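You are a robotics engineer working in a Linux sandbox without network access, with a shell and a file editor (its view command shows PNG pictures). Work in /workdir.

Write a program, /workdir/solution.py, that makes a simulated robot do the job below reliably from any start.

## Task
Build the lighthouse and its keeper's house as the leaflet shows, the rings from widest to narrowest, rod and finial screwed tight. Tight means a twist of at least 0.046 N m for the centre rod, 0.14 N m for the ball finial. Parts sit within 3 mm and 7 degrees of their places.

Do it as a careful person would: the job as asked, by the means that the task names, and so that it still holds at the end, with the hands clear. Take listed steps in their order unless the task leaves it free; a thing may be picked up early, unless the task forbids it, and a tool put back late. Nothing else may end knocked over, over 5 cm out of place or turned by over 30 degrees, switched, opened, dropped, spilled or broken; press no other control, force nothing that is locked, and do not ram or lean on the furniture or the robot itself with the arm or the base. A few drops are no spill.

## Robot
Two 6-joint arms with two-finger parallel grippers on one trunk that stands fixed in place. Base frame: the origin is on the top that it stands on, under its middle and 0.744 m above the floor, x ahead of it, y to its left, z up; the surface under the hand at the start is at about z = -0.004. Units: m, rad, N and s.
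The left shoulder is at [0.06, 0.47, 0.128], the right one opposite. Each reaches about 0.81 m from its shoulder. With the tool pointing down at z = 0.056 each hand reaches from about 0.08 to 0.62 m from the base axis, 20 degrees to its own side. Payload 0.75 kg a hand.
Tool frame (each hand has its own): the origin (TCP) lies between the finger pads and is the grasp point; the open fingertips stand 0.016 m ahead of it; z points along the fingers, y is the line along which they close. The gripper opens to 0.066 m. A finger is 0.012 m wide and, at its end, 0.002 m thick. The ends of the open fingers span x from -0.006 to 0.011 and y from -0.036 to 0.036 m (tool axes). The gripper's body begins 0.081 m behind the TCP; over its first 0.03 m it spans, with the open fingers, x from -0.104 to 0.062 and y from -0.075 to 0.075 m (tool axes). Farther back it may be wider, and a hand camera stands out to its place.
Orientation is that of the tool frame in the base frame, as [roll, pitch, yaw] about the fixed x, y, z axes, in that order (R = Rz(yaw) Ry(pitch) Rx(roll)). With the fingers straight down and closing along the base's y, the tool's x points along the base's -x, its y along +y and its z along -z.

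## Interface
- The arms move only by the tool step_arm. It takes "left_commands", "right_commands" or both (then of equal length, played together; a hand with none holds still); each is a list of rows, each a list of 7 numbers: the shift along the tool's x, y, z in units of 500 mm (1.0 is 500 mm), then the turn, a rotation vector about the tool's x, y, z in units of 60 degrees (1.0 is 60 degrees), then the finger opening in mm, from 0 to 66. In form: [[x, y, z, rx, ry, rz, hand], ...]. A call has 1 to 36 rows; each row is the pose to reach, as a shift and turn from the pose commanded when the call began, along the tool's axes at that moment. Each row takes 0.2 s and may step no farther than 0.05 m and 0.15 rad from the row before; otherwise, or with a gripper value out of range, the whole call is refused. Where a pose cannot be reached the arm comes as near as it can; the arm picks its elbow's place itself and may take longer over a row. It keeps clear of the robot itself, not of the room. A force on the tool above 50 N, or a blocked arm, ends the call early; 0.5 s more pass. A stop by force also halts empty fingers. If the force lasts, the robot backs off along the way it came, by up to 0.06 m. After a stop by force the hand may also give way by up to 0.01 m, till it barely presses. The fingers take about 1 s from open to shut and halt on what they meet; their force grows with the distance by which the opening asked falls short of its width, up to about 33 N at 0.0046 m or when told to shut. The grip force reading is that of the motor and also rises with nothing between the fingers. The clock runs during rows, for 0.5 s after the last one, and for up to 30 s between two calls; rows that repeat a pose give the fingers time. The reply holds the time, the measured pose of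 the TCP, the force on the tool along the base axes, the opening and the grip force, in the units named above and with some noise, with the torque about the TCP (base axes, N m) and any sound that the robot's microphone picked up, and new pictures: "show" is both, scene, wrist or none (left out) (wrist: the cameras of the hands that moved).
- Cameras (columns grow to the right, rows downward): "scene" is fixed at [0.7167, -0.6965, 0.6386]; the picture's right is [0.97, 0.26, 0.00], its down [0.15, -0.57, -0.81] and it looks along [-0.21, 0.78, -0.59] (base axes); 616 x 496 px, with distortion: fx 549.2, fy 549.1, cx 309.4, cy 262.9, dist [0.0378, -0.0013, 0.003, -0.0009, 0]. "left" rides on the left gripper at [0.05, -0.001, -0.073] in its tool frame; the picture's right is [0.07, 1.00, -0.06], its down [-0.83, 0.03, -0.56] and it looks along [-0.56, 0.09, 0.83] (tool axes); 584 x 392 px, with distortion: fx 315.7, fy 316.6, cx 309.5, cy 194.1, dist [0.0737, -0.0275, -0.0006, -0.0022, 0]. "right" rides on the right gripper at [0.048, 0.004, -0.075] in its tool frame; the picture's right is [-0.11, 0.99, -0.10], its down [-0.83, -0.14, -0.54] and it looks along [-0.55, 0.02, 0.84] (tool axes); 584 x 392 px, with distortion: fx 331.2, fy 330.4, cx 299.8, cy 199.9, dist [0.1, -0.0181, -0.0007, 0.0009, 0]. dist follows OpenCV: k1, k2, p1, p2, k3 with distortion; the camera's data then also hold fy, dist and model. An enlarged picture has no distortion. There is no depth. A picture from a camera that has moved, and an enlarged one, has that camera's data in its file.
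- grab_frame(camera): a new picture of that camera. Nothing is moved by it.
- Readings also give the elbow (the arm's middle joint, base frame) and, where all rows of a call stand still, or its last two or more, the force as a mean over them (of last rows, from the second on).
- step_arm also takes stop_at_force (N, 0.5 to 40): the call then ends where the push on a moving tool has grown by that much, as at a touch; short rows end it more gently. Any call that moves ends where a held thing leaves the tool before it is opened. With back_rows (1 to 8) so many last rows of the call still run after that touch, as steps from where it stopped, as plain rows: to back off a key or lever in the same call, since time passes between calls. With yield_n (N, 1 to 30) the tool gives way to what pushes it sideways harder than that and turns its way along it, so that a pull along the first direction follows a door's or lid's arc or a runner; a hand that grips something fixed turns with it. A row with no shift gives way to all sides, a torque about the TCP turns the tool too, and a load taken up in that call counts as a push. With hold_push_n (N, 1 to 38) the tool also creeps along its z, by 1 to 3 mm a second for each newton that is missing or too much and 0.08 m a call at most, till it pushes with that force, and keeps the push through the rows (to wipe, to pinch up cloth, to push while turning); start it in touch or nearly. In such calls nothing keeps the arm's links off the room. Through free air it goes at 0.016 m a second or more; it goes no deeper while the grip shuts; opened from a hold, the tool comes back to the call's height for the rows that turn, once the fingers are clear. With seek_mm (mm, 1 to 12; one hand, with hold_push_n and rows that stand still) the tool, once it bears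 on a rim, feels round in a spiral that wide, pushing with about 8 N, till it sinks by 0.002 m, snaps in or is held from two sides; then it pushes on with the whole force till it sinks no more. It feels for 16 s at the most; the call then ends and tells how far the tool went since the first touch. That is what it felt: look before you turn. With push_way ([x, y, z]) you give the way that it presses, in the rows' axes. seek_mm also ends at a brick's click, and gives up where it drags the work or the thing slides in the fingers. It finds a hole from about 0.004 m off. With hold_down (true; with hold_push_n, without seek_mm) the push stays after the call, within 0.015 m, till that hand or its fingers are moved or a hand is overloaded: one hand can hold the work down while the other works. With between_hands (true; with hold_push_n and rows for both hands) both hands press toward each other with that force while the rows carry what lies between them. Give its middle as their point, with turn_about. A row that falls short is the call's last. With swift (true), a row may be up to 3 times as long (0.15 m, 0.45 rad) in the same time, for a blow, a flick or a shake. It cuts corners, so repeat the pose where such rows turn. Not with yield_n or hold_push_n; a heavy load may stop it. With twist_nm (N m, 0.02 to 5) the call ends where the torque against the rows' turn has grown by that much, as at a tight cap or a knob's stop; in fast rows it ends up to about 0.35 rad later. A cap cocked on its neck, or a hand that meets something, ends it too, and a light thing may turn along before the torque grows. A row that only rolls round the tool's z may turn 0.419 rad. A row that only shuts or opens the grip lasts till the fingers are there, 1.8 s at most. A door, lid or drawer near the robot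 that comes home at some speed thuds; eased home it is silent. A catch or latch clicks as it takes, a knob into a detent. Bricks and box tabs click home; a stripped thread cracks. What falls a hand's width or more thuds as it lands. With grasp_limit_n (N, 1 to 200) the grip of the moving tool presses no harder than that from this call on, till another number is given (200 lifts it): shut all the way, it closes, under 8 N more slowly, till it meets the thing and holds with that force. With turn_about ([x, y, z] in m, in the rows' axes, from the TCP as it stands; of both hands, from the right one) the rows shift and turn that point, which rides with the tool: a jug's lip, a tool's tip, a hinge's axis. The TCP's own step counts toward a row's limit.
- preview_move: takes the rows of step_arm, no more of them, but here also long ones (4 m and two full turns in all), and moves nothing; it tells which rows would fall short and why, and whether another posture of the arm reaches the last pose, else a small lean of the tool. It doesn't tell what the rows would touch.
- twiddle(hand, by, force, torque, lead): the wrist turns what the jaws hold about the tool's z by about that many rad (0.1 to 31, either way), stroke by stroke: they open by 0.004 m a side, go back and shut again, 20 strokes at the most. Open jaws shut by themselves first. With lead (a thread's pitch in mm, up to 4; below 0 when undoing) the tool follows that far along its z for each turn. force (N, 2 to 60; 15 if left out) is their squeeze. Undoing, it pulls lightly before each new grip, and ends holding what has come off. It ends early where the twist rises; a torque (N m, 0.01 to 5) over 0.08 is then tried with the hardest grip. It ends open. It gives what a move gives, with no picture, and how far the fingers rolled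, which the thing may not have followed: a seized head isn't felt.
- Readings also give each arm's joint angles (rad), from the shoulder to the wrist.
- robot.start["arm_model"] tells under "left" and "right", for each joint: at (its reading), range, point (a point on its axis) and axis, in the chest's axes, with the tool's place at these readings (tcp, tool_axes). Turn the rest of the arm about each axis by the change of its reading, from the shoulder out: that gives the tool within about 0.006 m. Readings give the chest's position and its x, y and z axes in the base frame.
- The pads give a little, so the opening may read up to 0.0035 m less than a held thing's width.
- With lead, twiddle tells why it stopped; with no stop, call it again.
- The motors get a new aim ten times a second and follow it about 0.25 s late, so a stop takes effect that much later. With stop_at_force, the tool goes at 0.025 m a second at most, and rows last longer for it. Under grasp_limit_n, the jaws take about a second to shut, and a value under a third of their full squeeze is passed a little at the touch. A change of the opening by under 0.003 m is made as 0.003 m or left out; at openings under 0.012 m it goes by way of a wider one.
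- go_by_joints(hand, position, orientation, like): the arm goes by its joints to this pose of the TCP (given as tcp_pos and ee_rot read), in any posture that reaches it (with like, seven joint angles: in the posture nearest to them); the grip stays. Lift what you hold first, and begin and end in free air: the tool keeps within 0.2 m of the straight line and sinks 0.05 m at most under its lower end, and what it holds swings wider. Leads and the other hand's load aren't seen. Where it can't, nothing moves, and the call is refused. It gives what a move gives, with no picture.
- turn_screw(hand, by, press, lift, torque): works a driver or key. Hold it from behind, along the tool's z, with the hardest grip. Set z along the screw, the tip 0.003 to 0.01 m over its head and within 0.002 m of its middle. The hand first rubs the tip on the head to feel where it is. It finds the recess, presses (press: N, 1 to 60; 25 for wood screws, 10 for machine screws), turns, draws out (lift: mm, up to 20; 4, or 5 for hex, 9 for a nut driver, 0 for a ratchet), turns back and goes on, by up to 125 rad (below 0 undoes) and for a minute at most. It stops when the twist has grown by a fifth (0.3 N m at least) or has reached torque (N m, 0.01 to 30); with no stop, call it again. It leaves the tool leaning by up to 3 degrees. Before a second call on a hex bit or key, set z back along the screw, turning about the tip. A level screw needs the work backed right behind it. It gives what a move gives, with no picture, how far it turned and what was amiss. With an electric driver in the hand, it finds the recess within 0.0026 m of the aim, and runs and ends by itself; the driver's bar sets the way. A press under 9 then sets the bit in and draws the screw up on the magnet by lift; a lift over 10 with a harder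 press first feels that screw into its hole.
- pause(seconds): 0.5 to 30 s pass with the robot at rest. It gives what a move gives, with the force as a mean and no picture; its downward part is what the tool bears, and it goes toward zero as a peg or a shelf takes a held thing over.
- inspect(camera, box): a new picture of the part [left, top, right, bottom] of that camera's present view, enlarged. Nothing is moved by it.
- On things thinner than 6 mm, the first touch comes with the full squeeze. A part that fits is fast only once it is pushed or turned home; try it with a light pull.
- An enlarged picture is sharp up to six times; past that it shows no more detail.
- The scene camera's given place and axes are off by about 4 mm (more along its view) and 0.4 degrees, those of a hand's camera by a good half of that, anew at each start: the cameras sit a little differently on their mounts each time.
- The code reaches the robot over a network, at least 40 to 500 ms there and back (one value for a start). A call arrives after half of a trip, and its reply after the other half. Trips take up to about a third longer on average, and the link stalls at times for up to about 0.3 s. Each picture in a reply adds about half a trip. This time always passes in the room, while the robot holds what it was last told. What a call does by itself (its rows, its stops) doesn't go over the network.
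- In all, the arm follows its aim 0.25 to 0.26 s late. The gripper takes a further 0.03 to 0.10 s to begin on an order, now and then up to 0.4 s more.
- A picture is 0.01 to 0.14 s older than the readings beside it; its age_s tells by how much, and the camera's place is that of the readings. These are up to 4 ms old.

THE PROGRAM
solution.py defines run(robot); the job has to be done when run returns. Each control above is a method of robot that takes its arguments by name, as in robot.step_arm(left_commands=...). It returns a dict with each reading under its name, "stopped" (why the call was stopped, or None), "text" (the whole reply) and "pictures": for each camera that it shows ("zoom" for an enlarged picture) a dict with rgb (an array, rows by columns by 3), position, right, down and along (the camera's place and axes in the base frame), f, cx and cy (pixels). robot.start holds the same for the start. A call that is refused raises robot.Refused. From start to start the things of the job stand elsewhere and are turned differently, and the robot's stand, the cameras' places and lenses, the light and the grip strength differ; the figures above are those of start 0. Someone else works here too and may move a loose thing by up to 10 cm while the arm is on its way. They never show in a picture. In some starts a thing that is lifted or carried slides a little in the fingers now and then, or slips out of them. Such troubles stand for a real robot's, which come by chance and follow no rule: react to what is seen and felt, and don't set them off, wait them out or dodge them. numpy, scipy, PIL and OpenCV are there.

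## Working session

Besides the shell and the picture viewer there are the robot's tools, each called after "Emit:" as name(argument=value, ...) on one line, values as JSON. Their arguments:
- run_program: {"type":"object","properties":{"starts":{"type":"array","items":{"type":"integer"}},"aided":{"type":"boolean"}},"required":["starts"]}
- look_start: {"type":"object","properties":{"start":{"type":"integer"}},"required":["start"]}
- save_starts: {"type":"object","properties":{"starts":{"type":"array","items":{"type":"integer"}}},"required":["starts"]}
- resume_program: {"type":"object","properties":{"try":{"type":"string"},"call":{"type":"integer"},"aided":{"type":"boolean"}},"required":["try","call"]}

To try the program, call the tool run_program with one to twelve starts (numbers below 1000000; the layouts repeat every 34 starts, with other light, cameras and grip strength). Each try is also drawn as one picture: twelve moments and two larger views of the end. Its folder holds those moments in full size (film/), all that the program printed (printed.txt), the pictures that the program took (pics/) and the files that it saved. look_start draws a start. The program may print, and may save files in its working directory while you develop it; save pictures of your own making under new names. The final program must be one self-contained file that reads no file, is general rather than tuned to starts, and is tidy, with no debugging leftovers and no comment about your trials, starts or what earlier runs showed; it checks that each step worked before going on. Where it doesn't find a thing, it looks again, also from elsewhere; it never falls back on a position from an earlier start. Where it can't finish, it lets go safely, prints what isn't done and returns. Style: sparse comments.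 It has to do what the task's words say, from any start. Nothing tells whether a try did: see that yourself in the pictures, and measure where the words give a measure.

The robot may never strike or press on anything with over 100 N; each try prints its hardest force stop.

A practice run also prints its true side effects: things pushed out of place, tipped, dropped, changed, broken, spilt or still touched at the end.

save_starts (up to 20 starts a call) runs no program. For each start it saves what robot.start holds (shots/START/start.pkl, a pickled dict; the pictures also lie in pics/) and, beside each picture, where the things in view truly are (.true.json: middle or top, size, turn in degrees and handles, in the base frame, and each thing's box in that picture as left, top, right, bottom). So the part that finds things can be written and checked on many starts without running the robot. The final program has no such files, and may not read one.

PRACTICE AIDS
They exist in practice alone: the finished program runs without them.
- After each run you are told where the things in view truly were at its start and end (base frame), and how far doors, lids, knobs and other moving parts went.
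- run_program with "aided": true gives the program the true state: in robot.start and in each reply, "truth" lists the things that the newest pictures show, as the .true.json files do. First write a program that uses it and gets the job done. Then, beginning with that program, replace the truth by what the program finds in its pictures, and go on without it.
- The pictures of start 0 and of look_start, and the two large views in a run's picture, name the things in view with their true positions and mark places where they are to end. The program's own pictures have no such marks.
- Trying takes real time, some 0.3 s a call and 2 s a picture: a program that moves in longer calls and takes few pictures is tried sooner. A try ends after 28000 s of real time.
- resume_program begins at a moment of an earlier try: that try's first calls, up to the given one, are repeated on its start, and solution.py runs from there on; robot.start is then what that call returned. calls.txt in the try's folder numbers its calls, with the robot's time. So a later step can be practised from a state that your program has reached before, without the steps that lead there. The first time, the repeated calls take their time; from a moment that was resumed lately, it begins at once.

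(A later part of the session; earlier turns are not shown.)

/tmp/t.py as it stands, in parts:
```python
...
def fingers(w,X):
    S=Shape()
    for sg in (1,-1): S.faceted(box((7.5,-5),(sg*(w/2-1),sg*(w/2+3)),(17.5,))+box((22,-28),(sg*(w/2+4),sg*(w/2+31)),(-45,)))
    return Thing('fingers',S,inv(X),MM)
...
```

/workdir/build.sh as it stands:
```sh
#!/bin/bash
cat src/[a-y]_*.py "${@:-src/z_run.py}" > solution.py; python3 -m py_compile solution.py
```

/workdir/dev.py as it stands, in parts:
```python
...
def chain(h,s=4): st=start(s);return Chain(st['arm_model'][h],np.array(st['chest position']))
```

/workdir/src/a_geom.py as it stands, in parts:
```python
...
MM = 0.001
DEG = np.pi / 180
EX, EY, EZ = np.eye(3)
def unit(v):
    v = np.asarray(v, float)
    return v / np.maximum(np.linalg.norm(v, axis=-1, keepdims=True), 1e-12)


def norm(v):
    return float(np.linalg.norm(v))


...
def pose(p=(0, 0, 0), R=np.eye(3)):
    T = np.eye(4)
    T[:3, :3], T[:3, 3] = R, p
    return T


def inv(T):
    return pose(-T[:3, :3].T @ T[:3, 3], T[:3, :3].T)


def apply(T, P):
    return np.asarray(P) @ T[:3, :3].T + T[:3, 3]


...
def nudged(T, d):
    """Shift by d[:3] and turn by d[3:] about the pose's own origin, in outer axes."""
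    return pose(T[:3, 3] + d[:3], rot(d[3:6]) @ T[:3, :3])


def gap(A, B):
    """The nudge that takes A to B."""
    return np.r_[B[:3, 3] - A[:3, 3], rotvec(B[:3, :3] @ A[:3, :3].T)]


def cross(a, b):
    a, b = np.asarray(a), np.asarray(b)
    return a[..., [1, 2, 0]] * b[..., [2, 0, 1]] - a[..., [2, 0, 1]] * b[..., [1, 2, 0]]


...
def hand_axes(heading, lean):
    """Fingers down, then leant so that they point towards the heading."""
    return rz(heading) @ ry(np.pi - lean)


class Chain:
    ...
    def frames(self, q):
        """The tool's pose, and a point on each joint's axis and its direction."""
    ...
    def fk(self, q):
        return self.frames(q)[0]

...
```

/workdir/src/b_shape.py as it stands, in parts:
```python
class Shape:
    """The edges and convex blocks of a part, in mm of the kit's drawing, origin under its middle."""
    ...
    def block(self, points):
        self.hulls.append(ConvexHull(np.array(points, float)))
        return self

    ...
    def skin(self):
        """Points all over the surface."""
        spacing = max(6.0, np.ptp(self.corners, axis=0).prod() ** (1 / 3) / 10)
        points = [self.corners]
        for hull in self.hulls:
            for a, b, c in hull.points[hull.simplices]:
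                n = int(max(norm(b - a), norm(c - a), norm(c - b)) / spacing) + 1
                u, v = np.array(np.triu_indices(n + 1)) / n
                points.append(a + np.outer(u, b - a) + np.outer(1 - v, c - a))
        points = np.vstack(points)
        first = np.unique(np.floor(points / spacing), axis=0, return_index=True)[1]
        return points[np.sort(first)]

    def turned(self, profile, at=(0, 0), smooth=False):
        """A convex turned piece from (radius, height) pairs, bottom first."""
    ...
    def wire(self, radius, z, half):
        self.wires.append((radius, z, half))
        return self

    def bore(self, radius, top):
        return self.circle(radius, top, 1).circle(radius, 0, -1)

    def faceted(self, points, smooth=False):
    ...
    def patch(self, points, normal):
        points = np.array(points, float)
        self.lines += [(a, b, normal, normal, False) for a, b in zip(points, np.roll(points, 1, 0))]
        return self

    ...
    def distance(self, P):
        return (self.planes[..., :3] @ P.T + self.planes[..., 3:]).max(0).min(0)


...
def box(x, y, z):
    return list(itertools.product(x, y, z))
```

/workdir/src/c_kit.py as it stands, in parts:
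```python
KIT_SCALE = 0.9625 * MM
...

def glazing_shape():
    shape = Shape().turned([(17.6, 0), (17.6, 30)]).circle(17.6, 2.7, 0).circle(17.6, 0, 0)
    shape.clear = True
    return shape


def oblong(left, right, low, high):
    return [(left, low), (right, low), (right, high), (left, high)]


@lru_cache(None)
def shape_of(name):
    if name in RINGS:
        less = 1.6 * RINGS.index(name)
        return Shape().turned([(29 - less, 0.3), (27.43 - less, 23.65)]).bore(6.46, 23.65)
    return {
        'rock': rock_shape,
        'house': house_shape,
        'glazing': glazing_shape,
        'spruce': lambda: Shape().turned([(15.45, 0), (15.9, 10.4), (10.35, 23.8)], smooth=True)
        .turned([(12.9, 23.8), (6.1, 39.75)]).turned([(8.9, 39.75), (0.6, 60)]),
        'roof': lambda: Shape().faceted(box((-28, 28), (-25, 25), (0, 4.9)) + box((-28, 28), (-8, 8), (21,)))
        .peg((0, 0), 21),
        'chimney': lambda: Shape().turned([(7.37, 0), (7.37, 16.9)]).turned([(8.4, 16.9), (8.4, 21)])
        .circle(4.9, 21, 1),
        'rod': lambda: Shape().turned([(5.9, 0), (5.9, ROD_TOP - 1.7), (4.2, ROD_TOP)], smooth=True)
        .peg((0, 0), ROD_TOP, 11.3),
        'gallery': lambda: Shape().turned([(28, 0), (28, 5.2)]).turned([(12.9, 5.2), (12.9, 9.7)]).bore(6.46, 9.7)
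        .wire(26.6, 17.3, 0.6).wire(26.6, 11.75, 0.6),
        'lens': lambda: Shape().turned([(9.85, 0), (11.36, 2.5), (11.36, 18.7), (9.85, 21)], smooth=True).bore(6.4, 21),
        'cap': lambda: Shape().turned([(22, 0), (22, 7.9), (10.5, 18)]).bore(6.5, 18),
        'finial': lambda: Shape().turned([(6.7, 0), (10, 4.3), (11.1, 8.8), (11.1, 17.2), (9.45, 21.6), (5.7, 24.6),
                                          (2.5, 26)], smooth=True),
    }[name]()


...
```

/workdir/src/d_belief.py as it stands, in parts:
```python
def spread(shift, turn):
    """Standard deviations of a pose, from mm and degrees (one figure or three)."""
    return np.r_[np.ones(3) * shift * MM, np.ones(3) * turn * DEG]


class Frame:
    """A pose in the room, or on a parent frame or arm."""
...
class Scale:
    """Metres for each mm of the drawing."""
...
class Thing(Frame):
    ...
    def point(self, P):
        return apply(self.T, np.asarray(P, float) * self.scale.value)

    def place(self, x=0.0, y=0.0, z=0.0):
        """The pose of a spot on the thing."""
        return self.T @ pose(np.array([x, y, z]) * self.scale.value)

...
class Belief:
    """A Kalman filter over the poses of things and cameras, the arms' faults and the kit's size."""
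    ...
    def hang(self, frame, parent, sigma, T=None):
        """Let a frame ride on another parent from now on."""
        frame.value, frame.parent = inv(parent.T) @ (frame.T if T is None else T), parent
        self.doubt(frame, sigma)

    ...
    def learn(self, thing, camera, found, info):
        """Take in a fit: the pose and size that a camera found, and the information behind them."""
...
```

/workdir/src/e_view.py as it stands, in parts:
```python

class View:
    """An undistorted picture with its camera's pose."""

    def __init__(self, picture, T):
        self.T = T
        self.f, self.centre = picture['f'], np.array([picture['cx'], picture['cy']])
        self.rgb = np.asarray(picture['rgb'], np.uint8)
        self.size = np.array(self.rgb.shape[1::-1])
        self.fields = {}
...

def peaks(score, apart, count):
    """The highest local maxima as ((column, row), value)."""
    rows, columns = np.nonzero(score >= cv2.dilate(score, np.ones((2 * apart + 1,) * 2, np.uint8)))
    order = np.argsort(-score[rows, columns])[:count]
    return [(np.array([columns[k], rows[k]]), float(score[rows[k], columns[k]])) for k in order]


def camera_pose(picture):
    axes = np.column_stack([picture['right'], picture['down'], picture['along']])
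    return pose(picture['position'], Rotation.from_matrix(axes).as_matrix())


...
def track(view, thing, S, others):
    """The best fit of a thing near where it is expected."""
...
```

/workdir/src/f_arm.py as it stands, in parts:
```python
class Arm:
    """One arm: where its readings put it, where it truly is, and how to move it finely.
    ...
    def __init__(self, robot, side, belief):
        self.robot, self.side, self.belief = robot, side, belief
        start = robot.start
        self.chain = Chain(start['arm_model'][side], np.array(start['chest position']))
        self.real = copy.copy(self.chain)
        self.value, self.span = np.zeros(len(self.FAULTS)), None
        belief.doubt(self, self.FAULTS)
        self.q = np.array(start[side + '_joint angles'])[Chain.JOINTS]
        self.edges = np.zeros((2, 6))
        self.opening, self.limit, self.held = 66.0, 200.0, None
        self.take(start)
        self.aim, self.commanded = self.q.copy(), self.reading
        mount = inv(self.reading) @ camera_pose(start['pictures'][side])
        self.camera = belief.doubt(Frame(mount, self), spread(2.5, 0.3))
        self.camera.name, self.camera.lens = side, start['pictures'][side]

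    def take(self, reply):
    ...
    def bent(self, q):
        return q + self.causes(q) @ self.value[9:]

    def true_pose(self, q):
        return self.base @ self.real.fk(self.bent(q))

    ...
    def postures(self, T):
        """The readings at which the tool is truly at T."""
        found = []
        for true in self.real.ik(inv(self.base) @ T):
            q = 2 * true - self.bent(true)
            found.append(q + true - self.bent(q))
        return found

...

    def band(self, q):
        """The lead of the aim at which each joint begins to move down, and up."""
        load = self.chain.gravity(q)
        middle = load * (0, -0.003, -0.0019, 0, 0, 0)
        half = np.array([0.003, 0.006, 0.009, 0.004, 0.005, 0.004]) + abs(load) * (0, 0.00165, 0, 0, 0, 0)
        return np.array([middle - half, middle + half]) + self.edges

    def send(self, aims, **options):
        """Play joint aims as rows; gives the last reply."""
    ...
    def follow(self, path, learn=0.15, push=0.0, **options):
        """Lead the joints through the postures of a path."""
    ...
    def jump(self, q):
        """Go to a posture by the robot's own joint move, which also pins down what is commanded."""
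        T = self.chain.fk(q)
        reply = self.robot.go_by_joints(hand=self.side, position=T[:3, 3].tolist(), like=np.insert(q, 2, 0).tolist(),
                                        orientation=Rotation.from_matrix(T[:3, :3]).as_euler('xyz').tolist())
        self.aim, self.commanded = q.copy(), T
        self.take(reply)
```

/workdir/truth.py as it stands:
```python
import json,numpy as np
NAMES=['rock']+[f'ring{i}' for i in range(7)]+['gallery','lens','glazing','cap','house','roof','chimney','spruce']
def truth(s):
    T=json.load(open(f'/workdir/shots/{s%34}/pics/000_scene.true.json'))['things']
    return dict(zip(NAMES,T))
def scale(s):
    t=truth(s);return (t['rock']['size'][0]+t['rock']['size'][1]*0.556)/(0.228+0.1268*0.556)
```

```bash
cd /workdir
python3 - <<'E'
s=open('src/c_kit.py').read()
i=s.index('@lru_cache(None)\ndef hand_shape')
s=s[:i]+'''@lru_cache(None)
def finger_shape(opening):
    """Both fingers in tool axes, in mm."""
    shape, w = Shape(), opening / 2
    for side in (1, -1):
        shape.faceted(box((6.3, -3.5), (side * w, side * (w + 1.9)), (16,))
                      + box((18.2, -26), (side * (w + 6.3), side * (w + 28.6)), (-45,)))
        shape.block(box((12, -19), (side * (w + 7), side * (w + 27)), (-68,))
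                    + box((24, -25), (side * (w + 6), side * (w + 27)), (-42,))
                    + box((13, -15), (side * (w + 4), side * (w + 17)), (-18,)))
    shape.lines = [line for line in shape.lines if max(line[0][2], line[1][2]) > 0]
    return shape


PALM = (Shape().block(box((-20, 14), (-76, 76), (-66, -90)) + box((-34, 28), (-20, 20), (-90, -98)))
        .block(box((-36, 28), (-24, 24), (-90, -150)) + box((-22, 22), (-28, 28), (-220,)))
        .block([(x, y, z) for x, z in ((-103, -83), (-114, -113), (-68, -135), (-30, -128), (-30, -110))
                for y in (-24, 24)])
        .block(box((25, 62), (-11, 11), (-66, -92))))
FOREARM = Shape().block(box((-28, 28), (-32, 32), (-25, 315)))
UPPER_ARM = Shape().block(box((-50, 35), (-45, 45), (60, 325)))
TRUNK = Shape().block(box((-80, 80), (-80, 80), (-128, 30)))
'''
s=s.replace('''def glazing_shape''','''def leaflet_shape():
    """An A3 card that leans back on a foot, in true mm; it faces along x."""
    up = np.array([-np.sin(31 * DEG), 0, np.cos(31 * DEG)])
    face = [y * EY + h * up for y, h in oblong(-209, 209, 0, 300)]
    return Shape().patch(face, cross(EY, up)).block(face + [p - 4 * EX for p in face])


def glazing_shape''').replace("        'glazing': glazing_shape,\n","        'glazing': glazing_shape,\n        'leaflet': leaflet_shape,\n        'rests': lambda: Shape().block(box((-18, 18), (-9, 9), (0, 14))),\n")
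s=s.replace('''        'gallery': lambda: Shape().turned([(28, 0), (28, 5.2)]).turned([(12.9, 5.2), (12.9, 9.7)]).bore(6.46, 9.7)
        .wire(26.6, 17.3, 0.6).wire(26.6, 11.75, 0.6),
''','''        'gallery': lambda: Shape().turned([(28, 0), (28, 5.2)]).turned([(12.9, 5.2), (12.9, 9.7)]).bore(6.46, 9.7)
        .wire(26.6, 17.3, 0.6).wire(26.6, 11.75, 0.6),
''')
open('src/c_kit.py','w').write(s)
s=open('src/b_shape.py').read()
s=s.replace('''        points = [self.corners]
''','''        points = [self.corners] + [np.c_[r * np.cos(a), r * np.sin(a), z + 0 * a]
                                   for r, z, _ in self.wires for a in [np.arange(0, 2 * np.pi, 0.2)]]
''').replace("spacing = max(6.0, np.ptp(self.corners, axis=0).prod() ** (1 / 3) / 10)","spacing = max(6.0, np.median(np.ptp(self.corners, axis=0)) / 12)")
open('src/b_shape.py','w').write(s)
s=open('src/e_view.py').read()
s=s.replace('''class View:''','''class Camera(Frame):
    def __init__(self, name, picture, value, parent=None):
        super().__init__(value, parent)
        self.name, self.lens, self.size = name, picture, np.array(np.shape(picture['rgb'])[1::-1])

    def pixels(self, P, T=None):
        """Where points lie in the plain, distorted picture."""
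        X = apply(inv(self.T if T is None else T), P)
        xy = (X[:, :2] / np.maximum(X[:, 2:], 0.01)).clip(-1.3, 1.3)
        k1, k2 = self.lens.get('dist', (0, 0))[:2]
        r2 = (xy ** 2).sum(1, keepdims=True)
        return xy * (1 + k1 * r2 + k2 * r2 ** 2) * self.lens['f'] + (self.lens['cx'], self.lens['cy'])

    def sees(self, P, T=None, border=8):
        uv = self.pixels(P, T)
        return ((uv > border) & (uv < self.size - border)).all(1)

    def box_around(self, P, margin):
        uv = self.pixels(P).clip(0, self.size)
        half = self.size / 2 * np.clip(((np.ptp(uv, axis=0) + 2 * margin) / self.size).max(), 1 / 6, 1)
        middle = ((uv.min(0) + uv.max(0)) / 2).clip(half, self.size - half)
        return [int(round(v)) for v in (*(middle - half), *(middle + half))]


class View:''',1)
open('src/e_view.py','w').write(s)
s=open('src/f_arm.py').read()
s=s.replace('''        self.camera = belief.doubt(Frame(mount, self), spread(2.5, 0.3))
        self.camera.name, self.camera.lens = side, start['pictures'][side]
''','''        self.camera = belief.doubt(Camera(side, start['pictures'][side], mount, self), spread(2.5, 0.3))
''')
s=s.replace('''    def band(self''','''    def parts(self, q=None, opening=None):
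        """Fingers, palm, forearm and upper arm, now or in another posture."""
        T, points, axes = self.real.frames(self.bent(self.q if q is None else q))
        opening = round(2 * (self.width if opening is None else opening)) / 2
        links = [pose(points[k], np.c_[cross(axes[1], z), axes[1], z])
                 for k in (2, 1) for z in [unit(points[k + 1] - points[k])]]
        return [Thing(f'{self.side} {name}', shape, self.base @ at, Scale(MM)) for name, shape, at in
                zip(('fingers', 'palm', 'forearm', 'upper arm'), (finger_shape(opening), PALM, FOREARM, UPPER_ARM),
                    (T, T, *links))]

    def line(self, T, step=0.012, start=None):
        """Postures along the straight way to T, or None."""
        q = self.q if start is None else start
        first = self.true_pose(q)
        d = gap(first, T)
        n, path = int(max(norm(d[:3]) / step, norm(d[3:]) / (5 * step))) + 2, []
        for k in range(n):
            q = self.near(nudged(first, d * np.sin((k + 1) / n * np.pi / 2)), q)
            if q is None:
                return None
            path.append(q)
        return path

    def glide(self, T, step=0.012, **options):
        path = self.line(T, step)
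        if path is None:
            raise Setback(f'the {self.side} arm does not reach so far')
        return self.follow(path + path[-1:], **options)

    def grip(self, opening, limit=None):
        self.opening = opening
        options = {} if limit in (None, self.limit) else {'grasp_limit_n': limit}
        self.limit = limit or self.limit
        self.send([self.aim] * 3, **options)

    def band(self''')
s='''

class Setback(Exception):
    """A step did not work; it may on another attempt."""
'''+s
open('src/f_arm.py','w').write(s)
E
cat > src/g_cell.py <<'E'


class Cell:
    """The robot and what stands before it: looking, and moving clear of things."""

    def __init__(self, robot):
        self.robot, self.belief = robot, Belief()
        self.arms = [Arm(robot, side, self.belief) for side in ('left', 'right')]
        picture = robot.start['pictures']['scene']
        self.scene = self.belief.doubt(Camera('scene', picture, camera_pose(picture)), spread(6, 0.5))
        self.scale = self.belief.doubt(Scale(KIT_SCALE), [0.035])
        self.mat = self.belief.doubt(Frame(pose()), spread((0.01, 0.01, 7), (0.1, 0.1, 0.001)))
        self.things = {}
        self.random = np.random.default_rng(0)

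    def other(self, arm):
        return self.arms[arm is self.arms[0]]

    def put(self, name, T, sigma, parent=None):
        if name not in self.things:
            self.things[name] = Thing(name, shape_of(name), T, self.scale)
        self.belief.hang(self.things[name], parent or self.mat, sigma, T)
        return self.things[name]

    def screens(self, camera):
        """Whatever may hide a thing from this camera."""
        parts = [part for arm in self.arms for part in arm.parts()[:1 if arm.camera is camera else 4]]
        return parts + list(self.things.values())

    def snap(self, camera, box):
        return View(self.robot.inspect(camera=camera.name, box=box)['pictures']['zoom'], camera.T)

    def look(self, camera, things, points=None):
        """Take a picture of the things and learn from it; gives the names of those that were found."""
        points = np.vstack([thing.point(thing.shape.corners) for thing in things]) if points is None else points
        doubt = max(np.sqrt(np.trace(self.belief.between(thing, camera)[:3, :3])) for thing in things)
        away = np.linalg.norm(points - camera.T[:3, 3], axis=1).min()
        view = self.snap(camera, camera.box_around(points, (2 * doubt + 4 * MM) / away * camera.lens['f']))
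        return {thing.name for thing in things if self.study(camera, view, thing)}

    def study(self, camera, view, thing):
        view.T = camera.T
        fit = track(view, thing, self.belief.between(thing, camera), self.screens(camera))
        if fit.share > 0.5 and fit.surprise < 30 and fit.count >= 12:
            self.belief.learn(thing, camera, fit.thing, fit.info)
            return fit

    def obstacles(self, arm, without=()):
        things = [thing for thing in self.things.values() if thing is not arm.held and thing not in without]
        things += self.other(arm).parts(opening=66)
        things += [Thing('trunk', TRUNK, pose(self.other(arm).chain.shoulder), Scale(MM))]
        return Obstacles(things, self.mat.T[2, 3])

    def travel(self, arm, goal):
        """Take the arm to a posture, by way of others if need be."""
        obstacles = self.obstacles(arm)
        load = arm.held and (arm.held, arm.held.value)

        def room(q):
            return obstacles.room(arm, q, max(arm.width, arm.opening), load)

        start, ends = arm.q, (min(room(arm.q), 0.03), min(room(goal), 0.03))

        def between(a, b):
            tips = [arm.chain.fk(q)[:3, 3] for q in (a, (a + b) / 2, b)]
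            n = int(max(abs(b - a).max() / 0.07, (norm(tips[1] - tips[0]) + norm(tips[2] - tips[1])) / 0.02)) + 2
            return [a + (b - a) * (k + 1) / n for k in range(n)]

        def clear(a, b):
            return all(room(q) > min(0.028, ends[0] - 0.002 + 0.04 * norm(q - start),
                                     ends[1] - 0.002 + 0.04 * norm(q - goal))
                       for q in sorted(between(a, b), key=lambda _: self.random.random()))

        def raised(q, by):
            return q - np.array([0, by, 0, 0, -0.6 * by * np.sign(q[4]), 0])

        ways = [[]] + [[raised(q, by) for q in at] for by in (0.12, 0.25, 0.45) for at in ([start], [goal], [start, goal])]
        for attempt in range(150):
            if attempt < len(ways):
                way = ways[attempt]
            else:
                via = (start + goal) / 2 + self.random.normal(0, (0.3, 0.25, 0.3, 0.2, 0.2, 0.3)) - (0, 0.4, 0, 0, 0, 0)
                way = [raised(start, self.random.uniform(0, 0.3)), via, raised(goal, self.random.uniform(0, 0.3))]
            stops = [start] + way + [goal]
            if all(arm.room(q) > -0.03 for q in way) and all(clear(a, b) for a, b in zip(stops, stops[1:])):
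                path = np.array([start] + [q for a, b in zip(stops, stops[1:]) for q in between(a, b)])
                n = int(len(path) * 0.75) + 3
                at = (1 - np.cos(np.arange(1, n + 1) / n * np.pi)) / 2 * (len(path) - 1)
                eased = np.column_stack([np.interp(at, np.arange(len(path)), joint) for joint in path.T])
                if arm.follow(list(eased) + [goal])['stopped']:
                    raise Setback(f'the {arm.side} arm was stopped on its way')
                return
        raise Setback(f'no clear way for the {arm.side} arm')

    def parked(self, arm):
        return arm.postures(pose((0.28, np.sign(arm.chain.shoulder[1]) * 0.52, 0.32), hand_axes(0, 0.3)))[0]

    def park(self, arm):
        if norm(arm.q - self.parked(arm)) > 0.2:
            self.travel(arm, self.parked(arm))


class Obstacles:
    """Points on all that an arm must keep clear of, and the level of the mat."""

    def __init__(self, things, level):
        self.points = np.vstack([thing.point(thing.shape.skin) for thing in things])
        self.level = level

    def gap_to(self, thing, within=0.04):
        corners = thing.point(thing.shape.corners)
        near = ((self.points > corners.min(0) - within) & (self.points < corners.max(0) + within)).all(1)
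        return min(within, corners[:, 2].min() - self.level, *thing.distance(self.points[near]).min(keepdims=True, initial=1))

    def room(self, arm, q, opening, load=None, fingers=0.0):
        """The least clearance in a posture; so much more is granted to the fingers."""
        parts = arm.parts(q, opening)
        gaps = [self.gap_to(part) + more for part, more in zip(parts, (fingers, 0, -0.004, -0.004))]
        if load:
            gaps.append(self.gap_to(load[0].at(parts[0].T @ load[1])))
        return min(gaps)
E
```

```text
(no output)
```

```bash
cd /workdir; python3 - <<'E'
s=open('src/g_cell.py').read()
s=s.replace('''    def look(self, camera''','''    def panorama(self, camera, points, tiles):
        """Enlarged pictures of all the tiles that hold some of the points, joined into one view."""
        uv = camera.pixels(points)
        size = camera.size * min(1, 1.08 / tiles)
        corners = itertools.product(*(np.linspace(0, camera.size[k] - size[k], tiles) for k in (0, 1)))
        views = [self.snap(camera, [int(round(v)) for v in (*low, *(low + size))]) for low in map(np.array, corners)
                 if ((uv >= low) & (uv <= low + size)).all(1).any()]
        return joined(views)

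    def look(self, camera''')
open('src/g_cell.py','w').write(s)
s=open('src/e_view.py').read()
s=s.replace('''def peaks(''','''def joined(views):
    """One view made of several from the same place."""
    f = views[0].f
    low = np.min([-view.centre * f / view.f for view in views], axis=0)
    size = np.max([(view.size - view.centre) * f / view.f for view in views], axis=0) - low
    total = np.zeros((int(size[1]), int(size[0]), 4), np.float32)
    for view in views:
        k = f / view.f
        ramps = [np.minimum(np.arange(n), np.arange(n)[::-1]).clip(0, 12) for n in view.size]
        weight = np.outer(ramps[1], ramps[0]).astype(np.float32)[..., None]
        shift = (0.5 - view.centre) * k - low - 0.5
        total += cv2.warpAffine(np.dstack([view.rgb * weight, weight]), np.c_[k * np.eye(2), shift], total.shape[1::-1])
    rgb = total[..., :3] / np.maximum(total[..., 3:], 1e-3)
    return View(dict(rgb=rgb.round(), f=f, cx=-low[0], cy=-low[1]), views[0].T)


def peaks(''')
open('src/e_view.py','w').write(s)
E
cat > exp/e8.py <<'E'
import pickle
def run(robot):
    c=Cell(robot)
    for a in c.arms: a.jump(a.q-[0,0.35,0,0,0,0])
    for a in c.arms: a.jump(c.parked(a))
    P=np.array([(x,y,0) for x in np.arange(0.15,0.78,0.03) for y in np.arange(-0.6,0.61,0.03)]+[(0.15,y,0.2) for y in(-.2,0,.2)])
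    v=c.panorama(c.scene,P,3)
    t=robot.grab_frame(camera='scene')['truth']
    cv2.imwrite('pano.png',v.rgb[...,::-1])
    pickle.dump(dict(f=v.f,cx=v.centre[0],cy=v.centre[1],T=v.T,truth=t,start=robot.start),open('pano.pkl','wb'))
E
./build.sh exp/e8.py; python3 - <<'E'
from truth import *
for s in range(34):
    t=truth(s);print(s,[(k,v['tilt']) for k,v in t.items() if v.get('tilt',0)>2],end='; ')
E
```

```text
0 []; 1 [('ring6', 11), ('cap', 14), ('roof', 5)]; 2 [('roof', 6)]; 3 []; 4 [('house', 7), ('roof', 6)]; 5 [('ring5', 13)]; 6 []; 7 []; 8 [('glazing', 11), ('house', 7)]; 9 [('ring0', 9), ('glazing', 11)]; 10 [('roof', 7)]; 11 [('glazing', 14)]; 12 [('ring0', 6), ('ring5', 9), ('cap', 10)]; 13 [('ring6', 10), ('house', 7)]; 14 [('ring5', 10)]; 15 [('ring0', 8)]; 16 [('roof', 6)]; 17 [('ring5', 9)]; 18 []; 19 [('glazing', 11)]; 20 []; 21 [('ring0', 9), ('ring4', 10)]; 22 [('roof', 7), ('chimney', 87)]; 23 []; 24 [('ring1', 10)]; 25 [('ring0', 8), ('ring2', 10), ('ring5', 15)]; 26 []; 27 []; 28 [('ring0', 10), ('lens', 21)]; 29 [('ring3', 8), ('roof', 6)]; 30 []; 31 []; 32 [('ring2', 8)]; 33 []; 
```

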